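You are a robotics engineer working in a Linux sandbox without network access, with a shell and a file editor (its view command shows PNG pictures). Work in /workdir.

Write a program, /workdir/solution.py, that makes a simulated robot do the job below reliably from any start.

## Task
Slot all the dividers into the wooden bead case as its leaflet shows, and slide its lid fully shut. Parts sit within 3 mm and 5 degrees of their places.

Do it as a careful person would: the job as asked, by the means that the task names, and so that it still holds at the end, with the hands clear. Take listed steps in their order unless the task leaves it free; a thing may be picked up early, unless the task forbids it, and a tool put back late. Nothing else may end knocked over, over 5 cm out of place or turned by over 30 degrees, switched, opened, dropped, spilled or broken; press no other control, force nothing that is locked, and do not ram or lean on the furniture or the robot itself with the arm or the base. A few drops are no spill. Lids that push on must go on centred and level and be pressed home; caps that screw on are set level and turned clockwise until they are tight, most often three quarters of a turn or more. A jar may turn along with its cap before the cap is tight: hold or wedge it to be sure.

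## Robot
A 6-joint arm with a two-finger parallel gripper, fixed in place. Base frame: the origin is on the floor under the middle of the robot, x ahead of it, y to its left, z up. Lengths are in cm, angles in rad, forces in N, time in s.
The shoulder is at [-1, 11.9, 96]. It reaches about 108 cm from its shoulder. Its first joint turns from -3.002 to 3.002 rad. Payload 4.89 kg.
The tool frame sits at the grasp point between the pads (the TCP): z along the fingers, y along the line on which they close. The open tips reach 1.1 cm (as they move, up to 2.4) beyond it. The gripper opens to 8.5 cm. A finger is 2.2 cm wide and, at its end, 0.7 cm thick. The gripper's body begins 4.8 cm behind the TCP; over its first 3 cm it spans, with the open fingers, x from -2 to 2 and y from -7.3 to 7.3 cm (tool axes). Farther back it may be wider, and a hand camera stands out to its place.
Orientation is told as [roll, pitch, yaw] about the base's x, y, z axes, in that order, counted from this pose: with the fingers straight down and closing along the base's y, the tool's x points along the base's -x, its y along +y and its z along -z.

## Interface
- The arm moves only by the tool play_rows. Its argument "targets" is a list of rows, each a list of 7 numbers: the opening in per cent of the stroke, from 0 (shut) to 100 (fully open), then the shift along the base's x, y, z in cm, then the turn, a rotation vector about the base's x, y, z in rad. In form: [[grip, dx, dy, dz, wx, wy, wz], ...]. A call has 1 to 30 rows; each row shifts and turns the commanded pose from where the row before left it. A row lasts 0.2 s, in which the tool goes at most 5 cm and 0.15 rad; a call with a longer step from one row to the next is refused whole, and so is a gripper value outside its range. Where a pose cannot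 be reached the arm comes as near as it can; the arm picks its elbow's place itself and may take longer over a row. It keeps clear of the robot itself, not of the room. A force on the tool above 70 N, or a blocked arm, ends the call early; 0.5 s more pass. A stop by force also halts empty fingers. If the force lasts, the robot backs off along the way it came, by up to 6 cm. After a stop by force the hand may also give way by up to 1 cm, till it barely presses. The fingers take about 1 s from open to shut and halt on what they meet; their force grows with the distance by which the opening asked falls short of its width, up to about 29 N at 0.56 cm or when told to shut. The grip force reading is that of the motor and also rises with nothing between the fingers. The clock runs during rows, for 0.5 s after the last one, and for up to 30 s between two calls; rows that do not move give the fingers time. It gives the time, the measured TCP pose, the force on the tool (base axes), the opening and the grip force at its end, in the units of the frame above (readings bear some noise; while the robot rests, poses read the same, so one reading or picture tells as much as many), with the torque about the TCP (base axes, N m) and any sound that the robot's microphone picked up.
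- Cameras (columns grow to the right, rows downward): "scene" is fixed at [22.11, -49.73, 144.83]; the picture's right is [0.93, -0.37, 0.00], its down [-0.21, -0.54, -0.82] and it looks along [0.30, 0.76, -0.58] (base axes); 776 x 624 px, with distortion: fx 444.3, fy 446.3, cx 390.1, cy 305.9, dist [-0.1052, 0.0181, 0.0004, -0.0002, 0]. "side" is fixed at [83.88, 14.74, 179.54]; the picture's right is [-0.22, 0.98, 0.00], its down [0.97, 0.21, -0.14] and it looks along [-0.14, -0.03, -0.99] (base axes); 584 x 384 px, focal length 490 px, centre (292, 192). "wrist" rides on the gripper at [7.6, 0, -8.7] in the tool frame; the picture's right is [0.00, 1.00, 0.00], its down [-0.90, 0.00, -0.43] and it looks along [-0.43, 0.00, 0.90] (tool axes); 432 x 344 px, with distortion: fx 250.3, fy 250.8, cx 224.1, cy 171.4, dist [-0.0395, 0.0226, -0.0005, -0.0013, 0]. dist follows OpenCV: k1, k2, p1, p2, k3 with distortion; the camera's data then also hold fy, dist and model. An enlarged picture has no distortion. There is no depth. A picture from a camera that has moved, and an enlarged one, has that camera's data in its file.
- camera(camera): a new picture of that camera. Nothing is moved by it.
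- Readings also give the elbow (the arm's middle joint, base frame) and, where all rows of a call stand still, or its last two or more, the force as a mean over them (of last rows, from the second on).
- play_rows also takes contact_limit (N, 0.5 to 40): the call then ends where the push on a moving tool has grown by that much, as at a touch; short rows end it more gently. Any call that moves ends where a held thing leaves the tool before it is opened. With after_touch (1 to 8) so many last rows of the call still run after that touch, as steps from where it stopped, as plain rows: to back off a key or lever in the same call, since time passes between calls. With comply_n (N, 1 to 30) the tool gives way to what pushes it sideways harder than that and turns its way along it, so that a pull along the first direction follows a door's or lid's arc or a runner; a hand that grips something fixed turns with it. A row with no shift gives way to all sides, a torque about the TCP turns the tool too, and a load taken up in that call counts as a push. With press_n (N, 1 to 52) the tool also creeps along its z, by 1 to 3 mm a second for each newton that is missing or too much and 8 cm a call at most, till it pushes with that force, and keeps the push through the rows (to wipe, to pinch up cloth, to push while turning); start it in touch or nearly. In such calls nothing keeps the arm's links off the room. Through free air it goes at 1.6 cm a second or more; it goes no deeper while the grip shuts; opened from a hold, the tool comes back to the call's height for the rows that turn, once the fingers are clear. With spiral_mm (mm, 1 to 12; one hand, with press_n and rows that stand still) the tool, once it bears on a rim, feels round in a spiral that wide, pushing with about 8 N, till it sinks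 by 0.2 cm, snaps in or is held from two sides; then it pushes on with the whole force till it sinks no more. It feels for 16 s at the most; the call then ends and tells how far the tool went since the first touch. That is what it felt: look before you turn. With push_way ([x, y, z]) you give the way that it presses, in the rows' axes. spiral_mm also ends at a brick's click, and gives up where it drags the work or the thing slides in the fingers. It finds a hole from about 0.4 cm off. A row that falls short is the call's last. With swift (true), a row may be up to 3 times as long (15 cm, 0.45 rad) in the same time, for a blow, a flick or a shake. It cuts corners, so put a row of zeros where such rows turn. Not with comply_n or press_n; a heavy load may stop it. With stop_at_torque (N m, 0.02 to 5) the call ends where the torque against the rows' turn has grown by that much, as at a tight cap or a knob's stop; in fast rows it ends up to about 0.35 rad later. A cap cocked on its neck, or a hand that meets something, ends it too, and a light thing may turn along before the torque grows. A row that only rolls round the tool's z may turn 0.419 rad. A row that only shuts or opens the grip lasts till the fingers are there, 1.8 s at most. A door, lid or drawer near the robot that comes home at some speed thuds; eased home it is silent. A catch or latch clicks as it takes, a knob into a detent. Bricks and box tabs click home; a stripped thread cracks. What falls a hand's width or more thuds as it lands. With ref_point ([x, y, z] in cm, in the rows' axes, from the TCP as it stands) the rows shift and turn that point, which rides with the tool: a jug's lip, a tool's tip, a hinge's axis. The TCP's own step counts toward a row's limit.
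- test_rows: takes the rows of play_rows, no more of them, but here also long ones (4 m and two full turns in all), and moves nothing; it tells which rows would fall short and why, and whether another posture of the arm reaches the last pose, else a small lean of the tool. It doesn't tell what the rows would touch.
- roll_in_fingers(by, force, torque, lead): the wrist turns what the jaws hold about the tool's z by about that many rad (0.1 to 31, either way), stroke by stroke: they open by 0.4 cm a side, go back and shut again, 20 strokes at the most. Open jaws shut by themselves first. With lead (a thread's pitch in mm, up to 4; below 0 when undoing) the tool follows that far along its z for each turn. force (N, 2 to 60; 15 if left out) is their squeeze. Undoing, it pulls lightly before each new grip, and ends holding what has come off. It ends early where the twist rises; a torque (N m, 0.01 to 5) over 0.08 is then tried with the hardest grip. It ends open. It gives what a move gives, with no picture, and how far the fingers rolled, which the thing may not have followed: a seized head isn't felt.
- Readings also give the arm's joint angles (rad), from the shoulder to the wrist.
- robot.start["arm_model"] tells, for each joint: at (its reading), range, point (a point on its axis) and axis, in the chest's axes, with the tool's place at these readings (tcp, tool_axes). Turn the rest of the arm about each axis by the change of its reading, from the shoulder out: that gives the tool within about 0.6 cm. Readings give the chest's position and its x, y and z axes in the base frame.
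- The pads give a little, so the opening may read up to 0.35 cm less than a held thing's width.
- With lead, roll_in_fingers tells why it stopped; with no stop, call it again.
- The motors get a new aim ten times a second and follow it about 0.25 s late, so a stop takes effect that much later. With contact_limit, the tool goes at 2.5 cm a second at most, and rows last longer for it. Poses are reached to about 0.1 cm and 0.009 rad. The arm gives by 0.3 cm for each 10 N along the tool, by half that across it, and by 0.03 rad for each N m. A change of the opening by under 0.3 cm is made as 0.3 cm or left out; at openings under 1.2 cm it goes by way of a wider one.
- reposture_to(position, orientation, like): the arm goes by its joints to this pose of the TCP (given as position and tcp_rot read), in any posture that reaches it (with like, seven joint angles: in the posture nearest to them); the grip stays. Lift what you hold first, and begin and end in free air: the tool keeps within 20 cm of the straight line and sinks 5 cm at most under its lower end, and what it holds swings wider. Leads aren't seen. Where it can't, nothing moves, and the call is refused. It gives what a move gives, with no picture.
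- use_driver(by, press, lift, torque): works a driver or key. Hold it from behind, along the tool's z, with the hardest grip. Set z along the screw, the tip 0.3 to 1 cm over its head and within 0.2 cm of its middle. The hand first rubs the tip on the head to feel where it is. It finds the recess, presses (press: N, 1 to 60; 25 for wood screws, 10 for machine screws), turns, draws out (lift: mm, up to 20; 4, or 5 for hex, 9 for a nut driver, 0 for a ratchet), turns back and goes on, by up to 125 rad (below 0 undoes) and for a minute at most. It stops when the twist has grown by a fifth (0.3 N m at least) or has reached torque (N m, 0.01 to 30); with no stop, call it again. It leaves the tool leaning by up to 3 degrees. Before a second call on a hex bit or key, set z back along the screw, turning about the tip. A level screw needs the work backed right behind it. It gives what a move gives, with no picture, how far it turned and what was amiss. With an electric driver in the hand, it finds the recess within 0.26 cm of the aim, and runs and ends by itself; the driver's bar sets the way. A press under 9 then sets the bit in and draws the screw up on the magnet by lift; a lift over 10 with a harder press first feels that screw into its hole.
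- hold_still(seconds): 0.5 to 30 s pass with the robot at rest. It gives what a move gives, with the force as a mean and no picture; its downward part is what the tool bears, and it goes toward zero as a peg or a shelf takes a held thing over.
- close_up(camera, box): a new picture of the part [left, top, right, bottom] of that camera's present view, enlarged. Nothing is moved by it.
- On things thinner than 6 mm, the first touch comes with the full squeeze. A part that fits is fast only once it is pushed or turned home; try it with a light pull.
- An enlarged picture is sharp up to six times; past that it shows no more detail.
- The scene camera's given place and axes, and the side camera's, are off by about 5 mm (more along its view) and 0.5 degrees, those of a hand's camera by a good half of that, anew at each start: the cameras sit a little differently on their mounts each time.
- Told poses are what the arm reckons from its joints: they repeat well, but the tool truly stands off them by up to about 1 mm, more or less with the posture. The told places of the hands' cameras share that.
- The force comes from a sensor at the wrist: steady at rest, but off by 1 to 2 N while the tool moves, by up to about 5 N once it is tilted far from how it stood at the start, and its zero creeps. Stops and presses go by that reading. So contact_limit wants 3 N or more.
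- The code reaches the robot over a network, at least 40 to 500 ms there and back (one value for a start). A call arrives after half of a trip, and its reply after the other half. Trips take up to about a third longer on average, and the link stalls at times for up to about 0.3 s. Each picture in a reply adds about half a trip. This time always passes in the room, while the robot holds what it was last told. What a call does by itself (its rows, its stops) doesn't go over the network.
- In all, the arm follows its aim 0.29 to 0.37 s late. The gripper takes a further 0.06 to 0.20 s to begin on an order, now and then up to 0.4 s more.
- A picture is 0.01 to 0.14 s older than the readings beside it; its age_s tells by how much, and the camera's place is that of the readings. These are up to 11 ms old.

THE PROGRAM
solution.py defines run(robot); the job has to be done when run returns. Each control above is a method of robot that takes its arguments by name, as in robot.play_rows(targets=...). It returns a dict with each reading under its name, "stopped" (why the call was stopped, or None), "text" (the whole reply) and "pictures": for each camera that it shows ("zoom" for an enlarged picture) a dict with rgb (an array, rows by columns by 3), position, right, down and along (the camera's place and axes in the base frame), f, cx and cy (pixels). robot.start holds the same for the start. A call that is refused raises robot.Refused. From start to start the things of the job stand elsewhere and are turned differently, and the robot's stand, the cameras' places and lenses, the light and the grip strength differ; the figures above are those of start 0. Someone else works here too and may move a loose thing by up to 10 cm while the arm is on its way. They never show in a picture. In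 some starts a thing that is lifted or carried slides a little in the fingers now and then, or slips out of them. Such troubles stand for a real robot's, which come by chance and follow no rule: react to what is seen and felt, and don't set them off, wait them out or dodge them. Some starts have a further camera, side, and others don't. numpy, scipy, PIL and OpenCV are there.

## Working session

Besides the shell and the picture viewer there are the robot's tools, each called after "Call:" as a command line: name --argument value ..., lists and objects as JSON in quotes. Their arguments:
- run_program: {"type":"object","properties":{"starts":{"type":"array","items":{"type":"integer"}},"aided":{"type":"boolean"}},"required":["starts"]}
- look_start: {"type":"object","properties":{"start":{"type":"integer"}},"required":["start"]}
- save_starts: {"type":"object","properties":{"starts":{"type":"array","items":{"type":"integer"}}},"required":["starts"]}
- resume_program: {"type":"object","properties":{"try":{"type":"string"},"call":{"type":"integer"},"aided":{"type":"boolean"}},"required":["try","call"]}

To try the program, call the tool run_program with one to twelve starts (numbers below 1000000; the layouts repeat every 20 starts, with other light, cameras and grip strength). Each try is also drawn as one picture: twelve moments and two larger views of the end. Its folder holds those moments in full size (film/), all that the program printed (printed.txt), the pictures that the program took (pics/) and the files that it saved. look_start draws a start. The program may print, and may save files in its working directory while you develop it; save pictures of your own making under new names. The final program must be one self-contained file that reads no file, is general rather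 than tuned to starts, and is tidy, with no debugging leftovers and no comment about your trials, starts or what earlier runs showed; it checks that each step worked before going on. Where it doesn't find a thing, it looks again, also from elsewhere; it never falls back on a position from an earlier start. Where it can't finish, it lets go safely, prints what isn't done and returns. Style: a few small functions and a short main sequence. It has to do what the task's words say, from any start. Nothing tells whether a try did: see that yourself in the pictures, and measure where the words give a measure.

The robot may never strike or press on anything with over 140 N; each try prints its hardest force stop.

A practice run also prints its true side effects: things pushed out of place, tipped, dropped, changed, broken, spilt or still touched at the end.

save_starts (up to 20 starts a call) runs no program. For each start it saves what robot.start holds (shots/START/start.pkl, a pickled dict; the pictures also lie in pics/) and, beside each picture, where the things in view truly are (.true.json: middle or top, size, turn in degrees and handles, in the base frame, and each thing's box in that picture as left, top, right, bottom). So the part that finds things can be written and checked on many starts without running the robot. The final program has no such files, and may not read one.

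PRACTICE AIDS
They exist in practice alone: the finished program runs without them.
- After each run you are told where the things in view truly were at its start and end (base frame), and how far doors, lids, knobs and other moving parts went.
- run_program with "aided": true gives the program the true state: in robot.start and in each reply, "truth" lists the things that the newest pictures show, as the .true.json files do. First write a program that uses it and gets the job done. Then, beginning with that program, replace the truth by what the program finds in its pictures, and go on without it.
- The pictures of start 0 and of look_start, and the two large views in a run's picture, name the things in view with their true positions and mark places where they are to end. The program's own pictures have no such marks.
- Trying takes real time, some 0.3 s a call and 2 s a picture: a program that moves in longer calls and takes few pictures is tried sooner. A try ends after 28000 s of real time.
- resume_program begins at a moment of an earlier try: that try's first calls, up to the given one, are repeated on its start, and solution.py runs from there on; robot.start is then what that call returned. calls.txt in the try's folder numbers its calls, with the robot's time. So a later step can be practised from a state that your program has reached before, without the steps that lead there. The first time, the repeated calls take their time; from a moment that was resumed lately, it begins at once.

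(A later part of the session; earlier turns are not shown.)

View /tmp/m.png

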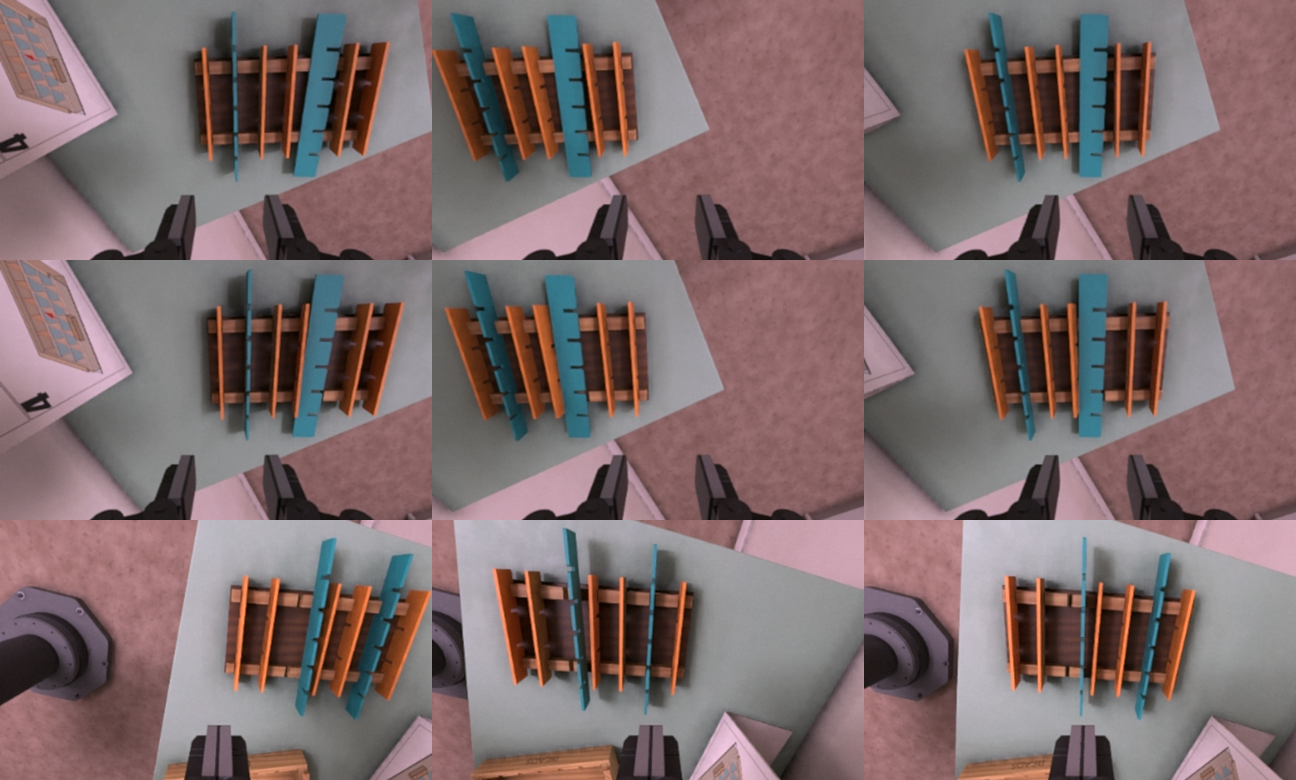

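```bash
cd /workdir && wc -l dev/*.py && cat dev/build.sh && cat dev/act.py
```

```text
   866 dev/act.py
   395 dev/act_v1.py
   556 dev/act_v2.py
   732 dev/act_v3.py
   831 dev/act_v4.py
    48 dev/base.py
  1108 dev/clean_v1.py
    20 dev/col.py
    12 dev/edlib.py
     1 dev/inj.py
     1 dev/inj_lid.py
    88 dev/log.py
    49 dev/meas.py
    18 dev/meas2.py
     9 dev/mont.py
    25 dev/off.py
     7 dev/pic.py
    28 dev/t1.py
    20 dev/t10.py
    25 dev/t11.py
    24 dev/t12.py
    17 dev/t13.py
    26 dev/t14.py
    24 dev/t2.py
    12 dev/t3.py
    24 dev/t4.py
    33 dev/t5.py
    14 dev/t6.py
    28 dev/t7.py
    29 dev/t8.py
    40 dev/t9.py
    18 dev/top.py
   278 dev/vis.py
   208 dev/vis_v2.py
   263 dev/vis_v3.py
    38 dev/x1.py
    46 dev/x2.py
    20 dev/x3.py
  5981 total
#!/bin/bash
cd /workdir; if [ "$1" = clean ]; then cat dev/vis.py dev/act.py > solution.py; else cat dev/vis.py dev/act.py dev/log.py $1 > solution.py; fi; python3 -m py_compile solution.py


TIP = 2.38            # shut fingertips below the TCP
FLOOR = 0.4           # top of the case's floor
RACK_FLOOR, COMBS = 0.6, 1.6
SHEET = 0.3
SLOTS = [(LONG, frame(0, y, FLOOR)) for y in (1.9, -1.9)] + \
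        [(SHORT, frame(x, 0, FLOOR, np.pi / 2)) for x in (-5.8, 5.8, -2.9, 2.9, 0)]
HANDLE_ON_LID = frame(0, -4.0, SHEET)
SHUT = -4.3           # y of the shut lid's handle in the case
GRIP = {LONG: frame(1.45, 0, -3.0), SHORT: frame(0.4, 0, -3.0), HANDLE: frame(0, 0, -TIP - 0.3)}
AJAR = 15
STROKE = 8.52
CLEAR = 10.5          # height of the TCP at which a divider passes over the case
REACH = 90.7          # from the first joint, with the fingers straight down at the table
HAND_OUTLINE = [(x, side * y, 7) for x, y in ((-10, 2), (-2, 7), (2, 7), (6, 2)) for side in (1, -1)]
WRIST_OUTLINE = [(-4.2, y, 19) for y in (-18, -12, -6)]    # from the TCP, with x along the arm
LEAFLET_HEIGHT, LEAFLET_LEAN = 30, 0.2


class Trouble(Exception):
    """A step didn't work out."""


def angles(pose):
    return Rotation.from_matrix(pose[:3, :3]).as_euler('xyz')[::-1]


def raised(pose, height):
    return frame(z=height) @ pose


def distance(pose, other):
    return np.linalg.norm((pose - other)[:3, 3])


def outward(pose):
    """The level offset of a pose from the arm's first joint."""
    return np.array([pose[0, 3] - 6, pose[1, 3], 0])


def radius(pose):
    return np.linalg.norm(outward(pose))


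def azimuth(pose):
    return np.arctan2(*outward(pose)[1::-1])


def turned_like(pose, way):
    """The same place, turned by half a turn if that brings its x nearer to this direction."""
    return pose if pose[:3, 0] @ way >= 0 else pose @ frame(yaw=np.pi)


class Arm:
    """The robot. A pose of the hand has z up and x away from the camera when the fingers point down."""

    def __init__(self, robot):
        self.robot, self.reading = robot, robot.start
        self.aim = self.hand
        self.opening = AJAR
        self.mount, self.white = np.eye(4), None

    @property
    def hand(self):
        return frame(*self.reading['position'], *self.reading['tcp_rot'][::-1])

    @property
    def holds(self):
        return self.opening == 0 and self.reading['finger_gap'] > 0.15

    def rows(self, goal, step):
        start, end = (np.r_[pose[:3, 3], angles(pose)] for pose in (self.aim, goal))
        for at in start, end:
            untwisted = np.arctan2(at[1] - 12, at[0] - 6)
            at[3] = untwisted + wrap(at[3] - untwisted)
        count = int(max(np.linalg.norm((end - start)[:3]) / step, np.linalg.norm((end - start)[3:]) / min(0.13, step / 10))) + 1
        poses = [frame(*at) for at in np.linspace(start, end, count + 1)]
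        self.aim = goal
        return [[self.opening, *(b[:3, 3] - a[:3, 3]).tolist(), *Rotation.from_matrix(b[:3, :3] @ a[:3, :3].T).as_rotvec().tolist()]
                for a, b in zip(poses, poses[1:])]

    def move(self, *goals, step=3.5, **options):
        """Go through the goals in straight lines; tells whether nothing stopped the arm."""
        rows = [row for goal in goals for row in self.rows(goal, step)]
        rows = [row for row in rows if np.any(np.abs(row[1:]) > 1e-6)] or rows[:1]
        for first in range(0, len(rows), 30):
            self.reading = self.robot.play_rows(targets=rows[first:first + 30], **options)
            if self.reading['stopped'] or 'out of reach' in self.reading['text']:
                self.aim = self.hand
                return False
        return True

    def go(self, *goals, **options):
        if not self.move(*goals, **options):
            raise Trouble(self.reading['stopped'] or 'out of reach')

    def settle(self, goal, **options):
        """Go to the goal and take out what the arm misses it by."""
        self.go(goal, **options)
        for _ in range(4):
            shift = goal[:3, 3] - self.hand[:3, 3]
            turn = wrap(angles(goal) - angles(self.hand))
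            shift[:2] *= np.hypot(*shift[:2]) > 0.06
            shift[2] *= abs(shift[2]) > 0.07
            turn *= abs(turn) > 0.0055
            if not (shift.any() or turn.any()):
                return
            self.go(frame(*(self.aim[:3, 3] + 0.6 * shift), *(angles(self.aim) + 0.6 * turn)))

    def fingers(self, opening):
        self.opening = opening
        self.reading = self.robot.play_rows(targets=[[opening, 0, 0, 0, 0, 0, 0]])
        return self.reading['finger_gap']

    def picture(self):
        return self.robot.camera(camera='wrist')['pictures']['wrist']

    def look(self):
        return View(self.picture(), self.hand, self.white, self.mount)


class Bench:
    """What is known of the table and of the things on it."""

    def __init__(self, arm):
        self.arm = arm
        self.z = self.case = self.front_divider = self.handle = None
        self.rack, self.rack_play = np.eye(4), 4.0   # the rack's pose, and how far it may still be moved
        self.edge, self.back = -np.inf, np.inf   # x of the table's front and of the leaflet's foot
        self.room = np.eye(4)                    # pose of the case at which there is room for the lid
        self.standing = {LONG: [], SHORT: []}    # poses of the dividers in the rack
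        self.seated = []                         # filled slots
        self.misses, self.dice = 0, np.random.default_rng(0)
        self.loose = False                       # the divider that is being fitted has left the rack
        self.held = None                         # pose in the hand of a thing that is held as it should be

    def dividers(self):
        return [(shape, pose) for shape, poses in self.standing.items() for pose in poses] + \
               [(shape, self.case @ slot) for shape, slot in self.seated]

    def heights(self, points):
        """The level of the table, the case, the rack or a known divider at these points."""
        tops = [within(points, self.case, 9.9, 6.6) * np.where(within(points, self.case, 8.8, 5.8), FLOOR, CASE.size[2]),
                within(points, self.rack, 5.6, 10.8) * np.where(within(points, self.rack, 3.2, 11), RACK_FLOOR, COMBS)]
        tops += [within(points, pose, shape.size[0] / 2, 0.2) * (pose[2, 3] + shape.size[2] - self.z) for shape, pose in self.dividers()]
        return self.z + np.max(tops, axis=0)

    def above(self, at, height, yaw=0.):
        return frame(at[0], at[1], self.z + height, yaw)

    def facing(self, pose):
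        """The same place, with the hand's camera on the side away from the leaflet."""
        nearest = min(self.leaflet - pose[:3, 3], key=np.linalg.norm, default=outward(pose)) * (1, 1, 0)
        return turned_like(pose, nearest / (np.linalg.norm(nearest) + 0.1) + 0.5 * outward(pose) / radius(pose))

    def intrusion(self, hand):
        """How far the hand or the wrist would reach into the leaflet."""
        along_arm = frame(*hand[:3, 3], azimuth(hand) - np.arcsin(13.4 / radius(hand)))
        offsets = np.vstack([carry(hand, HAND_OUTLINE), carry(along_arm, WRIST_OUTLINE)])[:, None] - self.leaflet
        x, y, z = np.moveaxis(offsets, -1, 0)
        return (x - LEAFLET_LEAN * z)[(abs(y) < 1) & (z < LEAFLET_HEIGHT)].max(initial=-np.inf)

    def look_from(self, pose):
        """A view from this pose, or from as near to it as the arm's reach and the leaflet allow."""
        pose = frame(*outward(pose) * min(0, (REACH - 6) / radius(pose) - 1)) @ pose
        self.travel(frame(-max(0, self.intrusion(pose) + 2)) @ pose)
        return self.arm.look()

    def travel(self, goal):
        """Go up, across in front of the leaflet and down to the goal. The hand doesn't turn among the tall things to the
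        right of the case."""
        here = self.arm.aim
        top = max(min(here[2, 3], goal[2, 3]), self.z + CLEAR)
        path = [frame(*pose[:2, 3], max(top, pose[2, 3]), yaw_of(pose)) for pose in (here, goal)]
        turns = abs(wrap(yaw_of(here) - yaw_of(goal))) > 0.4
        if turns or abs(here[1, 3] - goal[1, 3]) > 12:
            low = turns and top < self.z + 20
            pivot = here[0, 3], max(here[1, 3], self.case[1, 3]) if low else here[1, 3]
            route = (here[:2, 3], here), (pivot, here), (pivot, goal), (goal[:2, 3], goal)
            path[1:1] = [frame(np.clip(x, self.edge + 15, self.back - 15), y, top, yaw_of(pose)) for (x, y), pose in route]
        self.arm.go(*path, goal)

    def survey(self):
        """Look over the table from three places, and map it."""
        arm, shots = self.arm, []
        arm.go(raised(arm.aim, max(0, 100 - arm.aim[2, 3])))
        for y in sorted((-20, 5, 30), reverse=bool(arm.aim[1, 3] > 5)):
            arm.go(frame(48, y, 113, pitch=-0.3))
            shots.append((arm.picture(), arm.hand))
        if arm.white is None:
            arm.white = table_colour(np.vstack([picture['rgb'] for picture, _ in shots]))
        self.views = [View(*shot, arm.white, arm.mount) for shot in shots]
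        if self.z is None:
            self.z = min(np.arange(60, 90, 0.5), key=self.mismatch) - 1.5
        points, table = self.chart(0)
        inside = np.cumsum(opened(table['table'] > 0.5, 5), axis=0) > 0
        self.front = ~inside
        self.wall = inside & closed(large_parts(opened(inside & (table['white'] > 0.5), 3), 100), 25)
        self.leaflet = points[self.wall]
        self.edge, self.back = (points[mask][:, 0].min(initial=np.inf) for mask in (inside, self.wall))

    def mismatch(self, z):
        plans = [view.plan(grid((75, 0), z, 50, 1)) for view in self.views]
        pairs = [(a['table'] > 0, b['table'] > 0, a['seen'] * b['seen'] > 0) for a, b in zip(plans, plans[1:] + plans[:1])]
        return sum(np.sum((a ^ b) & both) for a, b, both in pairs) / (1 + sum(np.sum((a | b) & both) for a, b, both in pairs))

    def chart(self, height):
        points = grid((75, 0), self.z + height, 55, 0.5)
        plans = [view.plan(points) for view in self.views]
        count = np.maximum(sum(plan['seen'] for plan in plans), 1)
        return points, {name: sum(plan[name] for plan in plans) / count for name in plans[0]}


def opened(mask, size):
    return cv2.morphologyEx(mask.astype(np.uint8), cv2.MORPH_OPEN, np.ones((size, size))) > 0


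def closed(mask, size):
    return cv2.morphologyEx(mask.astype(np.uint8), cv2.MORPH_CLOSE, np.ones((size, size))) > 0


def large_parts(mask, area):
    labels = label(mask)[0]
    return mask & (np.bincount(labels.ravel())[labels] > area)


def within(points, pose, half_x, half_y):
    local = carry(inv(pose), points)
    return block(half_x, half_y)(local[..., 0], local[..., 1])


LEVEL = (2, 2, 0, 0.1, 0, 0)
HALF_TURN = np.radians(np.arange(0, 180, 4))


def is_case(found):
    return found.share > 0.55 and min(found.counts[:2]) >= 8 and found.counts.sum() >= 40


def case_candidates(points, plan):
    filling = np.maximum(plan['wood'], np.maximum(plan['teal'], plan['orange']))
    layers = [(plan['wood'] - plan['table'], block(9.6, 6.3, (7.6, 4.3))), (filling - plan['table'], block(8, 5)),
              (plan['table'], block(13, 9.7, (11.4, 8.1)))]
    return [raised(pose, -2) for score, pose in search(points, layers, HALF_TURN, 17)[:3] if score > 1.5]


def calibrate(bench):
    """Find the case, feel the height of its floor, and learn from it how the camera sits on the hand."""
    arm, bench.z = bench.arm, None
    bench.survey()
    for pose in case_candidates(*bench.chart(2)):
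        found = fit([bench.look_from(bench.above(pose[:2, 3], 25))], CASE, pose, (2, 2, 2, 0.1, 0, 0), (3, 2, 1, 0.4))
        if found.share > 0.4:
            break
    else:
        raise Trouble('the case is not in sight')
    centre = found.pose[:3, 3]
    arm.opening = 0
    arm.go(frame(*centre[:2], centre[2] + 8))
    if arm.move(frame(*centre[:2], centre[2] + 1.5), step=0.15, contact_limit=3):
        raise Trouble("the case's floor wasn't felt")
    bench.z = arm.hand[2, 3] - TIP - FLOOR
    arm.opening = AJAR
    views = []
    for height, yaw, ahead in ((12, 0, -2), (17, 1.2, 1), (25, 0, 0), (17, -1.2, 1)):
        arm.go(*[bench.above(centre, 8)][:not views], bench.above(centre, height, yaw) @ frame(ahead))
        views.append(arm.look())
    start = bench.above(centre, 0, yaw_of(found.pose))
    best = min((fit(views, CASE, start @ frame(yaw=flip), LEVEL, (1.5, 1, 0.6, 0.3, 0.2), (0.4,) * 3 + (0.008,) * 3)
                for flip in (0, np.pi)), key=lambda found: found.error)
    if not is_case(best) or abs(bench.z - centre[2]) > 1.5:
        raise Trouble('the views of the case disagree')
    bench.case, arm.mount = best.pose, best.mount


def track_case(bench, view):
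    """Renew the case's pose from a view; tells whether it was near where it had been."""
    found = fit([view], CASE, bench.case, LEVEL, (1, 0.5, 0.2))
    if is_case(found):
        bench.case = found.pose
    return is_case(found)


def find_case(bench):
    """Look for the case about where it was, from higher up each time."""
    for height, ahead in ((22, 0), (30, -4), (34, -10)):
        view = bench.look_from(bench.above(bench.case[:2, 3] + (ahead, 0), height))
        if track_case(bench, view):
            return
        points = grid(bench.case[:2, 3], bench.z + 2, 30, 0.5)
        for pose in case_candidates(points, view.plan(points)):
            found = fit([view], CASE, turned_like(pose, bench.case[:3, 0]), LEVEL, (2, 1, 0.5, 0.2))
            if is_case(found):
                bench.case = found.pose
                return
    raise Trouble('the case is not in sight')


def find_rack(bench, shape):
    bench.survey()
    points, plan = bench.chart(2)
    colour = plan[shape.material] * ~within(points, bench.case, 12, 9) * ~bench.wall
    bench.front_divider = raised(search(points, [(colour, block(7, 7)), (colour, block(3, 3))], [0], 7)[0][1], -2)


def upright_dividers(bench, view, shape):
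    """Rough poses of the dividers of this kind that the view shows in the rack, the nearest first."""
    length = shape.size[0] / 2
    points = grid(bench.front_divider[:2, 3], bench.z + RACK_FLOOR + shape.size[2], 24, 0.15)
    colour = view.plan(points)['faint ' + shape.material] * ~within(points, bench.case, 10.4, 7.1)
< truncated lines 354-570 >
...ld[2, 3] - shape.size[2] / 2)
    if arm.holds:
        set_down(bench, free_spot(bench, shape, bench.case) @ frame(-held[0, 3]))
    raise Trouble(f"the {shape.name} isn't held upright")


def in_hand(arm, view, shape, held):
    """The held thing's pose in the hand, as the view shows it."""
    if not arm.holds:
        raise Trouble(f'the {shape.name} has slipped out of the fingers')
    return inv(view.hand) @ fit_lengthwise(view, shape, view.hand @ held).pose


def line_up(bench, shape, held, place):
    """Bring the held divider to a pose in the case's frame, by what the camera shows of both."""
    arm = bench.arm
    for _ in range(4):
        view = arm.look()
        held = in_hand(arm, view, shape, held)
        if not track_case(bench, view):
            raise Trouble('the case has moved')
        goal = bench.case @ place @ inv(held)
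        if distance(goal, view.hand) < 0.5:
            arm.settle(goal, step=1)
            return held
        arm.go(goal, step=1, contact_limit=6)
    raise Trouble(f"the {shape.name} doesn't come to rest over its place")


def true_up(arm, shape, rest, held, askew=False):
    """Press the held thing level on the case's rim, and so feel how deep it hangs in the fingers. If it has slid or was
    taken askew, take it anew there. Gives its pose in the hand."""
    for _ in range(3):
        arm.go(raised(rest @ inv(held), 2.6))
        if arm.move(raised(arm.aim, -4.6), step=0.4, contact_limit=12):
            raise Trouble(f'the {shape.name} has slipped out of the fingers')
        pose = arm.hand @ held
        felt = inv(arm.hand) @ frame(*pose[:2, 3], rest[2, 3], yaw_of(pose), 0, angles(pose)[2])
        seen = in_hand(arm, arm.look(), shape, felt)
        if not askew and distance(seen, held) < 0.35 and distance(seen, GRIP[shape]) < 0.6:
            arm.go(raised(arm.aim, 1), step=1)
            return seen
        pose = arm.hand @ seen
        arm.fingers(ajar(shape))
        held, askew = grasp(arm, shape, frame(*pose[:3, 3], yaw_of(pose))), False
    raise Trouble(f'the {shape.name} keeps sliding in the fingers')


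def check_notches(arm, shape, held):
    """The long dividers go in with their notches up, the short ones with their notches down."""
    view = arm.look()
    near = shape._replace(notches=[x for x in shape.notches if -7 < x + held[0, 3] < -1])
    contrast = notch_contrast([view], near, view.hand @ in_hand(arm, view, shape, held), [shape.size[2] - 0.1])
    if (contrast > 0.07) != (shape is LONG):
        raise Trouble(f'the {shape.name} is upside down')


def slot_in(bench, shape, slot):
    """A long divider goes down between the walls askew, where it has play, and is straightened on top of its slots."""
    arm = bench.arm
    if bench.held is None or not arm.holds:
        raise Trouble(f"the {shape.name} isn't held as it should be")
    slot = inv(bench.case) @ bench.facing(bench.case @ slot)
    bench.travel(raised(bench.case @ slot @ inv(GRIP[shape]), 7))
    if not track_case(bench, arm.look()):
        find_case(bench)
        raise Trouble('the case has moved')
    corners = [frame(side * 9.45, 6.3, CASE.size[2], -side * np.pi / 4) @ frame(y=-0.39 * shape.size[0]) for side in (1, -1)]
    rest = max((bench.facing(bench.case @ pose) for pose in corners), key=lambda pose: pose[:3, 0] @ (bench.case @ slot)[:3, 0])
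    held, bench.held = bench.held, None
    held = true_up(arm, shape, rest, held)
    check_notches(arm, shape, held)
    bench.held = held
    side = np.sign((inv(bench.case @ slot) @ arm.aim)[1, 0])

    def at(height, skew=0.):
        return raised(slot, height - FLOOR) @ frame(yaw=side * skew)

    def hand_at(*where):
        return bench.case @ at(*where) @ inv(held)

    skew = 0.25 * (shape is LONG)
    arm.go(hand_at(5.2, skew))
    held = line_up(bench, shape, held, at(4.8, skew))
    if shape is LONG:
        arm.go(hand_at(3.7, skew), hand_at(3.7, 0.14), step=0.25, contact_limit=4)
        arm.move(raised(arm.aim, -0.9), step=0.1, contact_limit=3.5)
        height = (inv(bench.case) @ arm.hand @ held)[2, 3]
        arm.go(hand_at(height), step=0.25)
        held = line_up(bench, shape, held, at(height))
    arm.move(raised(arm.aim, (hand_at(-0.2) - arm.hand)[2, 3]), step=0.2, contact_limit=6)
    short = (arm.hand - hand_at(FLOOR))[2, 3]
    if short > 0.6:
        raise Trouble(f'the {shape.name} stopped {short:.1f} cm above the floor')
    arm.fingers(AJAR)
    arm.go(raised(arm.aim, 3.5), step=1)


def press_home(bench, shape, slot):
    """Press on the slot's divider with a fingertip; tells how far its top stands above its place."""
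    arm = bench.arm
    top = bench.facing(bench.case @ slot) @ frame(0.7 * (shape is LONG), 0.35, shape.size[2] + TIP)
    arm.opening = 0
    arm.go(frame(*top[:2, 3], arm.aim[2, 3], yaw_of(top)))
    arm.fingers(0)
    arm.move(raised(top, -0.5), step=0.2, contact_limit=6)
    proud = arm.hand[2, 3] - top[2, 3]
    arm.go(raised(arm.aim, 1))
    arm.opening = AJAR
    return proud


def fill_slot(bench, shape, slot):
    let_go(bench)
    bench.held = pick_up(bench, shape) if bench.loose else take_divider(bench, shape)
    persist(bench, 3, slot_in, shape, slot)
    if abs(press_home(bench, shape, slot)) > 0.25:
        raise Trouble(f"the {shape.name} isn't seated")
    bench.seated.append((shape, slot))
    bench.loose = False


def sight_handle(bench, rough):
    """The pose of the lid's handle, if it is near this place. A lid on the table lies on the side where that looks hazy."""
    view = bench.look_from(bench.above(rough[:2, 3], 24))
    points = grid(rough[:2, 3], bench.z + 1.5, 24, 0.3)
    plan = view.plan(points)
    near = np.linalg.norm(points[..., :2] - rough[:2, 3], axis=-1) < 14
    layers = [(plan['wood'] * near, block(2.3, 0.6)), (-2 * plan['wood'], block(4.2, 2.4, (3.4, 1.6)))]
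    score, pose = search(points, layers, HALF_TURN, 5)[0]
    if score < 0.5:
        return None

    def haze(pose):
        return plan['haze'][within(points, pose @ frame(y=6), 8.8, 3.5)].mean() + 0.04 * pose[:3, 0] @ rough[:3, 0]

    views = look_around(bench, bench.facing(pose))
    middle = turned_like(locate(views, HANDLE, [], pose, bench.z), rough[:3, 0])
    pose = frame(*middle[:3, 3], *angles(middle)[:2]) @ frame(z=-0.6 * HANDLE.size[2])
    found = fit(views, HANDLE, pose, (0.5, 0.5, 0.5, 0.1, 0.1, 0.2), (0.5, 0.3, 0.2, 0.15))
    if found.pose[2, 3] < bench.z + 0.6:
        flat = bench.above(found.pose[:2, 3], SHEET, yaw_of(found.pose))
        found = fit(views, HANDLE, max((flat, flat @ frame(yaw=np.pi)), key=haze), LEVEL, (0.3, 0.15))
    is_wall = within(found.pose[:3, 3], bench.case, 10.2, 6.9) and found.pose[2, 3] < bench.z + 3.1
    return found.pose if found.share > 0.6 and not is_wall else None


def lid_candidates(bench):
    """Places where the lid's handle may be: where it was last, then where the table shows a hazy sheet with a wooden bar."""
    if bench.handle is not None:
        yield bench.handle
    bench.survey()
    points, plan = bench.chart(1)
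    sheet = (0, 4.0)
    layers = [(plan['wood'], block(2.3, 0.6)), (plan['table'], block(5, 3.6, (3.6, 2.2))),
              (plan['haze'], block(8.8, 5.7, at=sheet)), (-plan['haze'], block(12, 8.9, (10, 6.9), sheet))]
    yield from (pose for score, pose in search(points, layers, np.radians(np.arange(0, 360, 5)), 18)[:3] if score > 1.3)
    yield bench.case if bench.handle is None else bench.above(bench.case[:2, 3], 0, yaw_of(bench.handle))


def find_handle(bench):
    for rough in lid_candidates(bench):
        handle = sight_handle(bench, rough)
        if handle is not None:
            bench.handle = handle
            return handle
    raise Trouble('the lid is not in sight')


def drag_case(bench, goal):
    """Slide the case over the table by its middle divider."""
    arm = bench.arm
    find_case(bench)
    middle = bench.facing(bench.case @ SLOTS[-1][1])
    arm.opening = AJAR
    bench.travel(raised(middle @ inv(GRIP[SHORT]), 3))
    grasp(arm, SHORT, middle)
    held = inv(arm.aim) @ bench.case
    arm.move(goal @ inv(held), step=0.5, contact_limit=12)
    bench.case = bench.above((arm.aim @ held)[:2, 3], 0, yaw_of(arm.aim @ held))
    arm.fingers(AJAR)
    arm.go(raised(arm.aim, 3.5), step=1)
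    press_home(bench, *SLOTS[-1])


def make_room(bench):
    """If the lid couldn't be held in front of the case, move the case as little as is needed."""
    arm, lid = bench.arm, bench.handle @ inv(HANDLE_ON_LID)
    bench.survey()
    points, plan = bench.chart(0)
    taken = ~(plan['table'] > 0.1) & ~within(points, bench.case, 14, 11)
    tall = points[bench.wall | opened(taken & ~bench.front & ~within(points, bench.rack, 12, 15) & ~within(points, lid, 12, 9), 5)]
    low = points[bench.wall | opened(taken, 3) | within(points, lid, 9.4, 6.3)]

    def moved(move):
        return frame(*(bench.case[:3, 3] + (*move[:2], 0)), yaw_of(bench.case) + move[2])

    def fits(move, margin):
        goal = moved(move)
        if radius(goal @ frame(y=-16.5)) > REACH - 2 or within(tall, goal @ frame(y=-12.7), 9.4 + margin, 6.3 + margin).any():
            return False
        return not move.any() or not (within(low, goal, 11.4, 8.1).any() or
                                      any(within(low, moved(move * part), 10.4, 7.1).any() for part in (0.25, 0.5, 0.75)))

    moves = sorted(np.mgrid[-16:8.1:2, -12:12.1:2, -2:2.1:0.25].reshape(3, -1).T, key=lambda move: np.linalg.norm(move * (1, 1, 10)))
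    move = next((move for margin in (2.6, 1.2) for move in moves if fits(move, margin)), None)
    if move is None:
        raise Trouble('there is no room for the lid in front of the case')
    bench.room = moved(move)
    if move.any():
        drag_case(bench, bench.room)


def take_handle(bench, handle):
    """Grasp the lid's handle; gives its pose in the hand."""
    bench.arm.opening = 34
    bench.travel(handle @ inv(GRIP[HANDLE]) @ frame(z=2.5))
    return grasp(bench.arm, HANDLE, handle)


def enter_lid(bench):
    """Carry the lid to the case's low wall, and start it in the grooves with its leading edge dipped onto that wall."""
    arm = bench.arm

    def strain(flip):
        poses = [pose @ flip for pose in (bench.handle, bench.case, bench.case @ frame(y=-16))]
        return max(abs(wrap(yaw_of(pose) - azimuth(pose))) for pose in poses)

    flip = min((np.eye(4), frame(yaw=np.pi)), key=strain)

    def handle_at(depth, height, dip=0., skew=0.):
        """The handle's pose with the lid's leading edge that far past the case's front and over the low wall."""
        return bench.case @ frame(0, depth - 6.6, LEDGE + height, roll=-dip) @ frame(y=-6.3, yaw=skew) @ HANDLE_ON_LID @ flip

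    held = take_handle(bench, bench.handle @ flip)
    home = arm.aim
    try:
        arm.go(raised(home, 2), step=0.5)
        bench.travel(handle_at(10.5, 11) @ inv(held))
        found = fit([arm.look()], CASE, bench.case, LEVEL, (0.5, 0.2))
        if min(found.counts[:2]) < 8 or distance(found.pose, bench.case) > 0.4:
            raise Trouble('the case has moved')
        held = true_up(arm, HANDLE, handle_at(11.5, CASE.size[2] - LEDGE, skew=0.25), held, bench.handle[2, 3] > bench.z + 0.6)
        arm.go(raised(arm.aim, 1), handle_at(0.5, 2.8, 0.03) @ inv(held))
        arm.settle(handle_at(0.5, 0.5, 0.03) @ inv(held), step=1, contact_limit=5)
        way = (0.5, -0.08, 0.03), (2, -0.05, 0.03), (3, 0.03), (6, 0.03)
        if not arm.move(*(handle_at(*at) @ inv(held) for at in way), step=0.2, contact_limit=5):
            if arm.holds:
                arm.move(handle_at(-1, 0.1) @ inv(held), step=0.5, contact_limit=8)
            raise Trouble("the lid doesn't go into its grooves")
        arm.fingers(ajar(HANDLE))
        arm.go(raised(arm.aim, 4), step=1)
    except Trouble:
        if arm.holds:
            set_down(bench, home)
        raise
    finally:
        bench.handle = bench.above(arm.hand[:2, 3], 0, yaw_of(arm.hand)) @ flip


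def push_lid(bench):
    """Push the lid by its handle with one finger, a little farther than it can go: the case then slides along.
    A lid that sits askew in its grooves is straightened first."""
    arm = bench.arm
    handle = bench.facing(bench.above(bench.handle[:2, 3], LEDGE + SHEET + 0.1, yaw_of(bench.handle)))
    local = inv(bench.case) @ handle

    def hand_at(y):
        return turned_like(bench.case @ frame(0, y, local[2, 3]), handle[:3, 0]) @ inv(GRIP[HANDLE])

    if abs(local[1, 0]) > 0.03:
        take_handle(bench, handle)
        arm.move(hand_at(local[1, 3] - 0.5), hand_at(max(local[1, 3], SHUT - 6)), step=0.2, contact_limit=8)
        arm.fingers(ajar(HANDLE))
    else:
        arm.opening = ajar(HANDLE)
        bench.travel(raised(hand_at(local[1, 3]), 2))
        arm.go(hand_at(local[1, 3]), step=0.5, contact_limit=4)
    arm.move(hand_at(SHUT + 0.9), step=0.4, contact_limit=8)
    arm.go(frame(*-0.5 * bench.case[:3, 1]) @ arm.aim)
    bench.handle = bench.above(arm.aim[:2, 3], 0, yaw_of(bench.case))
    arm.go(raised(arm.aim, 4), step=1)


def shut_lid(bench):
    """Look where the lid is and take it a step on, until it is seen to be shut."""
    for _ in range(6):
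        let_go(bench)
        find_case(bench)
        local = inv(bench.case) @ find_handle(bench)
        x, y, z = local[:3, 3]
        in_grooves = abs(x) < 1.5 and -17 < y < SHUT + 0.5 and 2.9 < z < 4 and min(abs(local[0, 0]), local[2, 2]) > 0.985
        if in_grooves and y > SHUT - 0.2:
            return
        if in_grooves:
            push_lid(bench)
        elif z < 0.6 and distance(bench.case @ frame(y=-16), bench.room @ frame(y=-16)) > 2:
            make_room(bench)
        else:
            enter_lid(bench)
    raise Trouble("the lid isn't shut")


def let_go(bench):
    if bench.arm.holds:
        set_down(bench, free_spot(bench, LONG, bench.case))


def back_off(bench):
    """Rise clear of the things on the table, with the fingers pointing down."""
    arm = bench.arm
    arm.aim = arm.hand
    height = arm.aim[2, 3] if bench.z is None else max(arm.aim[2, 3], bench.z + CLEAR)
    arm.move(frame(*arm.aim[:2, 3], height, yaw_of(arm.aim)), step=1)


def persist(bench, tries, step, *arguments):
    """Try a step until it has worked."""
    for left in reversed(range(tries)):
        try:
            return step(bench, *arguments)
        except (Trouble, bench.arm.robot.Refused):
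            back_off(bench)
            if not left:
                raise


def run(robot):
    bench = Bench(Arm(robot))
    try:
        persist(bench, 3, calibrate)
        for shape, slot in SLOTS:
            persist(bench, 24, fill_slot, shape, slot)
        persist(bench, 8, shut_lid)
    except (Trouble, robot.Refused) as trouble:
        print(f"Not done: {len(SLOTS) - len(bench.seated)} dividers aren't in, and the lid isn't shut ({trouble}).")
        with suppress(Trouble, robot.Refused):
            let_go(bench)
            back_off(bench)
```

```bash
cd /workdir && sed -n 345,580p dev/act.py
```

```text
def grasp(arm, shape, pose):
    """Come down on a thing and shut the fingers; gives its pose in the hand."""
    goal = pose @ inv(GRIP[shape])
    arm.move(goal, step=0.5, contact_limit=4)
    if arm.hand[2, 3] > goal[2, 3] + 0.7 or abs(arm.fingers(0) - shape.size[1]) > 0.45 * shape.size[1]:
        arm.fingers(ajar(shape))
        raise Trouble(f'the fingers missed the {shape.name}')
    return frame(*(inv(arm.hand) @ pose)[:3, 3] * (1, 0, 1))


def draw_rack(bench, shape):
    """Slide the rack a little by the divider in the fingers, if the last of its kind is out of reach or behind the leaflet."""
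    arm, last = bench.arm, bench.facing(bench.standing[shape][-1])
    across = arm.aim[:3, 1] * -np.sign(arm.aim[:3, 1] @ outward(last))
    for_reach = (REACH - radius(last)) * radius(last) / (across @ outward(last))
    length = min(max(for_reach, bench.intrusion(last @ inv(GRIP[shape])) + 0.6), bench.rack_play)
    if length > 0.3:
        drag = frame(*length * across)
        bench.rack, bench.rack_play = drag @ bench.rack, bench.rack_play - length
        bench.standing = {kind: [drag @ pose for pose in poses] for kind, poses in bench.standing.items()}
        arm.go(drag @ arm.aim, step=0.5, contact_limit=8)


def take_divider(bench, shape):
    """Take the nearest divider of this kind from the rack; gives its pose in the hand."""
    arm = bench.arm
    sight_rack(bench, shape)
    pose = bench.facing(bench.standing[shape][0])
    arm.opening = AJAR
    bench.travel(raised(pose @ inv(GRIP[shape]), 4.2))
    view = arm.look()
    fits = [fit([view], shape, pose @ frame(y=1.4 * lean, roll=lean), LEVEL, (1.2, 0.6, 0.3, 0.15)) for lean in (0, -0.13, 0.13)]
    found = fit_lengthwise(view, shape, min(fits, key=lambda found: found.error).pose)
    if found.share < 0.4 or found.counts[0] < 15:
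        raise Trouble(f'the {shape.name} has moved')
    pose = frame(*carry(found.pose, (0, 0, 1.4))[:2], pose[2, 3], yaw_of(found.pose))
    arm.go(raised(pose @ inv(GRIP[shape]), 3))
    held = grasp(arm, shape, pose)
    bench.standing[shape].pop(0)
    bench.loose = True
    if bench.standing[shape]:
        draw_rack(bench, shape)
    arm.go(raised(arm.aim, 2), step=0.5)
    return held


def find_loose(bench, shape):
    """Look for a divider that lies about: under the hand, then all over the table. Gives the pose of its middle and the views."""
    arm = bench.arm
    view = bench.look_from(bench.above(arm.aim[:2, 3], 25))
    if not track_case(bench, view):
        bench.survey()
    known = [pose for kind, pose in bench.dividers() if kind is shape]

    def sighted(views, points):
        colour = np.mean([view.sample(view.evidence(shape, known), points).clip(0) for view in views], axis=0)
        colour *= points[..., 0] < bench.back + 10 * (points[..., 1] > bench.leaflet[:, 1].max(initial=-99))
        score, pose = search(points, [(colour, block(shape.size[0] / 2, width)) for width in (0.3, 1.4)], HALF_TURN, 10)[0]
        return bench.facing(pose) if score > 0.4 else None

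    rough = sighted([view], grid(view.hand[:2, 3], bench.z + 1.5, 30, 0.3))
    if rough is None:
        bench.survey()
        rough = sighted(bench.views, grid((75, 0), bench.z + 1.5, 55, 0.4))
    if rough is None:
        bench.loose = False
        raise Trouble(f'a {shape.name} is lost')
    views = look_around(bench, rough)
    return bench.facing(locate(views, shape, known, rough, bench.z)), views


def look_around(bench, pose):
    """Views of a thing from both of its sides and from above."""
    return [bench.look_from(bench.above(pose[:2, 3], 21, yaw_of(pose)) @ frame(2, side)) for side in (-10, 10, 0)]


Pinch = namedtuple('Pinch', 'cost hand opening sink')


def pinches(bench, shape, pose, aim=0):
    """Ways to pinch a loose divider from above that are clear of the things about it. The nearer to the aim on its length,
    the deeper and the freer, the better."""
    yaw, pitch, roll = angles(pose)
    half, end = shape.size[2] / 2, shape.size[0] / 2 - 0.45
    across, up = (half * abs(f(roll)) + 0.15 * abs(g(roll)) for f, g in ((np.sin, np.cos), (np.cos, np.sin)))
    opening = 2 * across + 1
    footprint = np.mgrid[-1.2:1.21:0.2, -1:1.01:0.05, -TIP:-TIP:1j].reshape(3, -1).T * (1, opening / 2 + 0.8, 1)
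    found = []
    for x, spare in product(np.arange(-end, end + 0.1, 0.5), (0.6, 1.4) if abs(roll) < 0.6 else (0,)):
        hand = frame(*pose[:3, 3], yaw, pitch * (abs(pitch) > 0.06)) @ frame(x, 0, TIP - up + spare)
        tips = carry(hand, footprint)
        room = np.min(np.maximum(tips[:, 2], bench.z) - bench.heights(tips))
        if room > -0.45 and radius(hand) < REACH + 1 and (intrusion := bench.intrusion(hand)) < 2.5:
            cost = abs(x - aim) + spare + 3 * (spare > 0 and room < 0.4) + max(0, intrusion)
            found.append(Pinch(cost, hand, opening / STROKE * 100, 0.3 if spare else 1.3 if room < 0.9 else 0.6))
    return found


def nudge(bench, shape, pose):
    """Put the fingertips on a divider that can't be pinched, and draw it to where it can."""
    arm = bench.arm
    level = frame(*pose[:3, 3], yaw_of(pose))
    square = np.mgrid[-1:1.01:0.1, -1:1.01:0.15, :1].reshape(3, -1).T
    tip, face = square * (1.2, 0.9, 0), square * (shape.size[0], shape.size[2], 0) / 2
    spots = [level @ frame(x, y) for y in (0, -0.4, 0.4, -0.8, 0.8) for x in (0, -1.5, 1.5, -3, 3)]
    spot = min(spots, key=lambda spot: max(bench.heights(carry(spot, tip)).max(), pose[2, 3] + 0.2))

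    def cost(shift):
        blocked = any(bench.heights(carry(frame(*shift[:3, 3] * part) @ spot, tip)).max() > pose[2, 3] + 0.5 for part in (0.5, 1))
        before, after = (np.maximum(bench.heights(carry(at, face)), pose[2, 3] - 0.4).mean() for at in (level, shift @ level))
        best = min((pinch.cost for pinch in pinches(bench, shape, shift @ pose)), default=12)
        return 20 * blocked + 30 * (after - before) + best + 8 * bench.dice.random()

    shift = min((frame(*level[:3, :3] @ way) for way in ((3.5, 0, 0), (-3.5, 0, 0), (0, 2.5, 0), (0, -2.5, 0))), key=cost)
    arm.opening = 0
    bench.travel(raised(spot, TIP + 4))
    arm.move(bench.above(spot[:2, 3], TIP, yaw_of(spot)), step=0.2, contact_limit=3)
    arm.move(arm.aim, shift @ arm.aim, step=0.25, press_n=4, contact_limit=12)


def free_spot(bench, shape, near, least_radius=0):
    """A place for a divider on the freest part of the table about near."""
    points, plan = bench.chart(0)
    free = (plan['table'] > 0.5) & ~within(points, bench.case, 10, 7)
    reach = np.hypot(points[..., 0] - 6, points[..., 1])
    allowed = (reach >= least_radius) & (reach < REACH - 4) & (points[..., 0] < bench.back - 7)
    free &= points[..., 0] < bench.back - 2
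    far = np.linalg.norm(points - near[:3, 3], axis=-1)
    layers = [(3 * (free - plan['haze'].clip(0)), block(shape.size[0] / 2 + 1.5, 3.5)), (free - 0.02 * far, block(12, 7)),
              (9 * allowed, block(0.1, 0.1))]
    return bench.facing(search(points, layers, HALF_TURN[::3], 14)[0][1])


def set_down(bench, place):
    """Lower what the fingers hold onto the table there, and let go. A divider is leaned over, away from the tall things,
    so that it comes to lie flat."""
    arm = bench.arm
    lean = 0.6 * (arm.reading['finger_gap'] < 0.6)
    bench.travel(bench.above(place[:2, 3], 9, yaw_of(place)) @ frame(roll=np.copysign(lean, place[:3, 1] @ (2, -1, 0))))
    arm.move(raised(arm.aim, -8), step=0.3, contact_limit=3)
    arm.go(raised(arm.aim, lean))
    arm.fingers((arm.reading['finger_gap'] + 1.2) / STROKE * 100)
    arm.go(arm.aim @ frame(z=4), step=1)


def stand_up(bench, shape, side):
    """Turn a divider that is held by its edges into one held by its faces: with the fingers pointing slightly upward and
    loosened, it tips over onto the lower pad. The edge on that side of the hand becomes its top."""
    arm = bench.arm
    place = free_spot(bench, shape, arm.aim, 66)
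    place = bench.above(place[:2, 3], 26, azimuth(place) - side * np.pi / 2)
    arm.go(bench.above(arm.aim[:2, 3], 22, yaw_of(arm.aim)), place, place @ frame(roll=side * 1.75))
    arm.fingers(38)
    arm.fingers(0)
    arm.go(place)


def pick_up(bench, shape):
    """Pick up a loose divider; gives its pose in the hand. If it can't be held upright, it is laid where that is easier."""
    arm = bench.arm
    pose, views = find_loose(bench, shape)
    ways = pinches(bench, shape, pose, shape.size[0] * (bench.dice.random() - 0.5) * (bench.misses > 0))
    if not ways or bench.misses % 3 == 2:
        bench.misses += bool(ways)
        nudge(bench, shape, pose)
        raise Trouble(f'the {shape.name} lies out of grasp')
    pinch = min(ways, key=lambda pinch: pinch.cost)
    bench.misses += 1
    arm.opening = pinch.opening
    bench.travel(raised(pinch.hand, max(2, bench.z + TIP + 4.7 - pinch.hand[2, 3])))
    arm.move(raised(pinch.hand, -pinch.sink), step=0.2, contact_limit=3)
    gap = arm.fingers(0) if arm.hand[2, 3] < pinch.hand[2, 3] + 0.7 else 0
    held = inv(arm.hand) @ pose
    if not (0.15 < gap < 0.45 or 1.5 < gap < 2.95):
        arm.fingers(pinch.opening)
        raise Trouble(f'the fingers missed the {shape.name}')
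    arm.go(raised(arm.aim, 2), step=0.5)
    bench.misses = 0
    if gap > 2.7 and abs(held[0, 3]) < 0.6 and abs(held[1, 2]) > 0.97:
        upper, lower = (notch_contrast(views, shape, pose, heights) for heights in ((0.5, 1), (-0.5, -1)))
        stand_up(bench, shape, np.sign(held[1, 2] * (upper - lower + 1e-9)) * (1 if shape is LONG else -1))
        held = frame(held[0, 3], 0, -0.5)
    if arm.holds and arm.reading['finger_gap'] < 0.45 and abs(held[0, 3]) < 1.6:
        return frame(held[0, 3], 0, held[2, 3] - shape.size[2] / 2)
    if arm.holds:
        set_down(bench, free_spot(bench, shape, bench.case) @ frame(-held[0, 3]))
    raise Trouble(f"the {shape.name} isn't held upright")


def in_hand(arm, view, shape, held):
    """The held thing's pose in the hand, as the view shows it."""
    if not arm.holds:
        raise Trouble(f'the {shape.name} has slipped out of the fingers')
    return inv(view.hand) @ fit_lengthwise(view, shape, view.hand @ held).pose


def line_up(bench, shape, held, place):
    """Bring the held divider to a pose in the case's frame, by what the camera shows of both."""
    arm = bench.arm
    for _ in range(4):
        view = arm.look()
        held = in_hand(arm, view, shape, held)
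        if not track_case(bench, view):
            raise Trouble('the case has moved')
        goal = bench.case @ place @ inv(held)
        if distance(goal, view.hand) < 0.5:
            arm.settle(goal, step=1)
            return held
        arm.go(goal, step=1, contact_limit=6)
    raise Trouble(f"the {shape.name} doesn't come to rest over its place")


def true_up(arm, shape, rest, held, askew=False):
    """Press the held thing level on the case's rim, and so feel how deep it hangs in the fingers. If it has slid or was
    taken askew, take it anew there. Gives its pose in the hand."""
    for _ in range(3):
        arm.go(raised(rest @ inv(held), 2.6))
        if arm.move(raised(arm.aim, -4.6), step=0.4, contact_limit=12):
            raise Trouble(f'the {shape.name} has slipped out of the fingers')
        pose = arm.hand @ held
        felt = inv(arm.hand) @ frame(*pose[:2, 3], rest[2, 3], yaw_of(pose), 0, angles(pose)[2])
        seen = in_hand(arm, arm.look(), shape, felt)
        if not askew and distance(seen, held) < 0.35 and distance(seen, GRIP[shape]) < 0.6:
            arm.go(raised(arm.aim, 1), step=1)
            return seen
        pose = arm.hand @ seen
        arm.fingers(ajar(shape))
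        held, askew = grasp(arm, shape, frame(*pose[:3, 3], yaw_of(pose))), False
    raise Trouble(f'the {shape.name} keeps sliding in the fingers')


def check_notches(arm, shape, held):
    """The long dividers go in with their notches up, the short ones with their notches down."""
    view = arm.look()
    near = shape._replace(notches=[x for x in shape.notches if -7 < x + held[0, 3] < -1])
    contrast = notch_contrast([view], near, view.hand @ in_hand(arm, view, shape, held), [shape.size[2] - 0.1])
```

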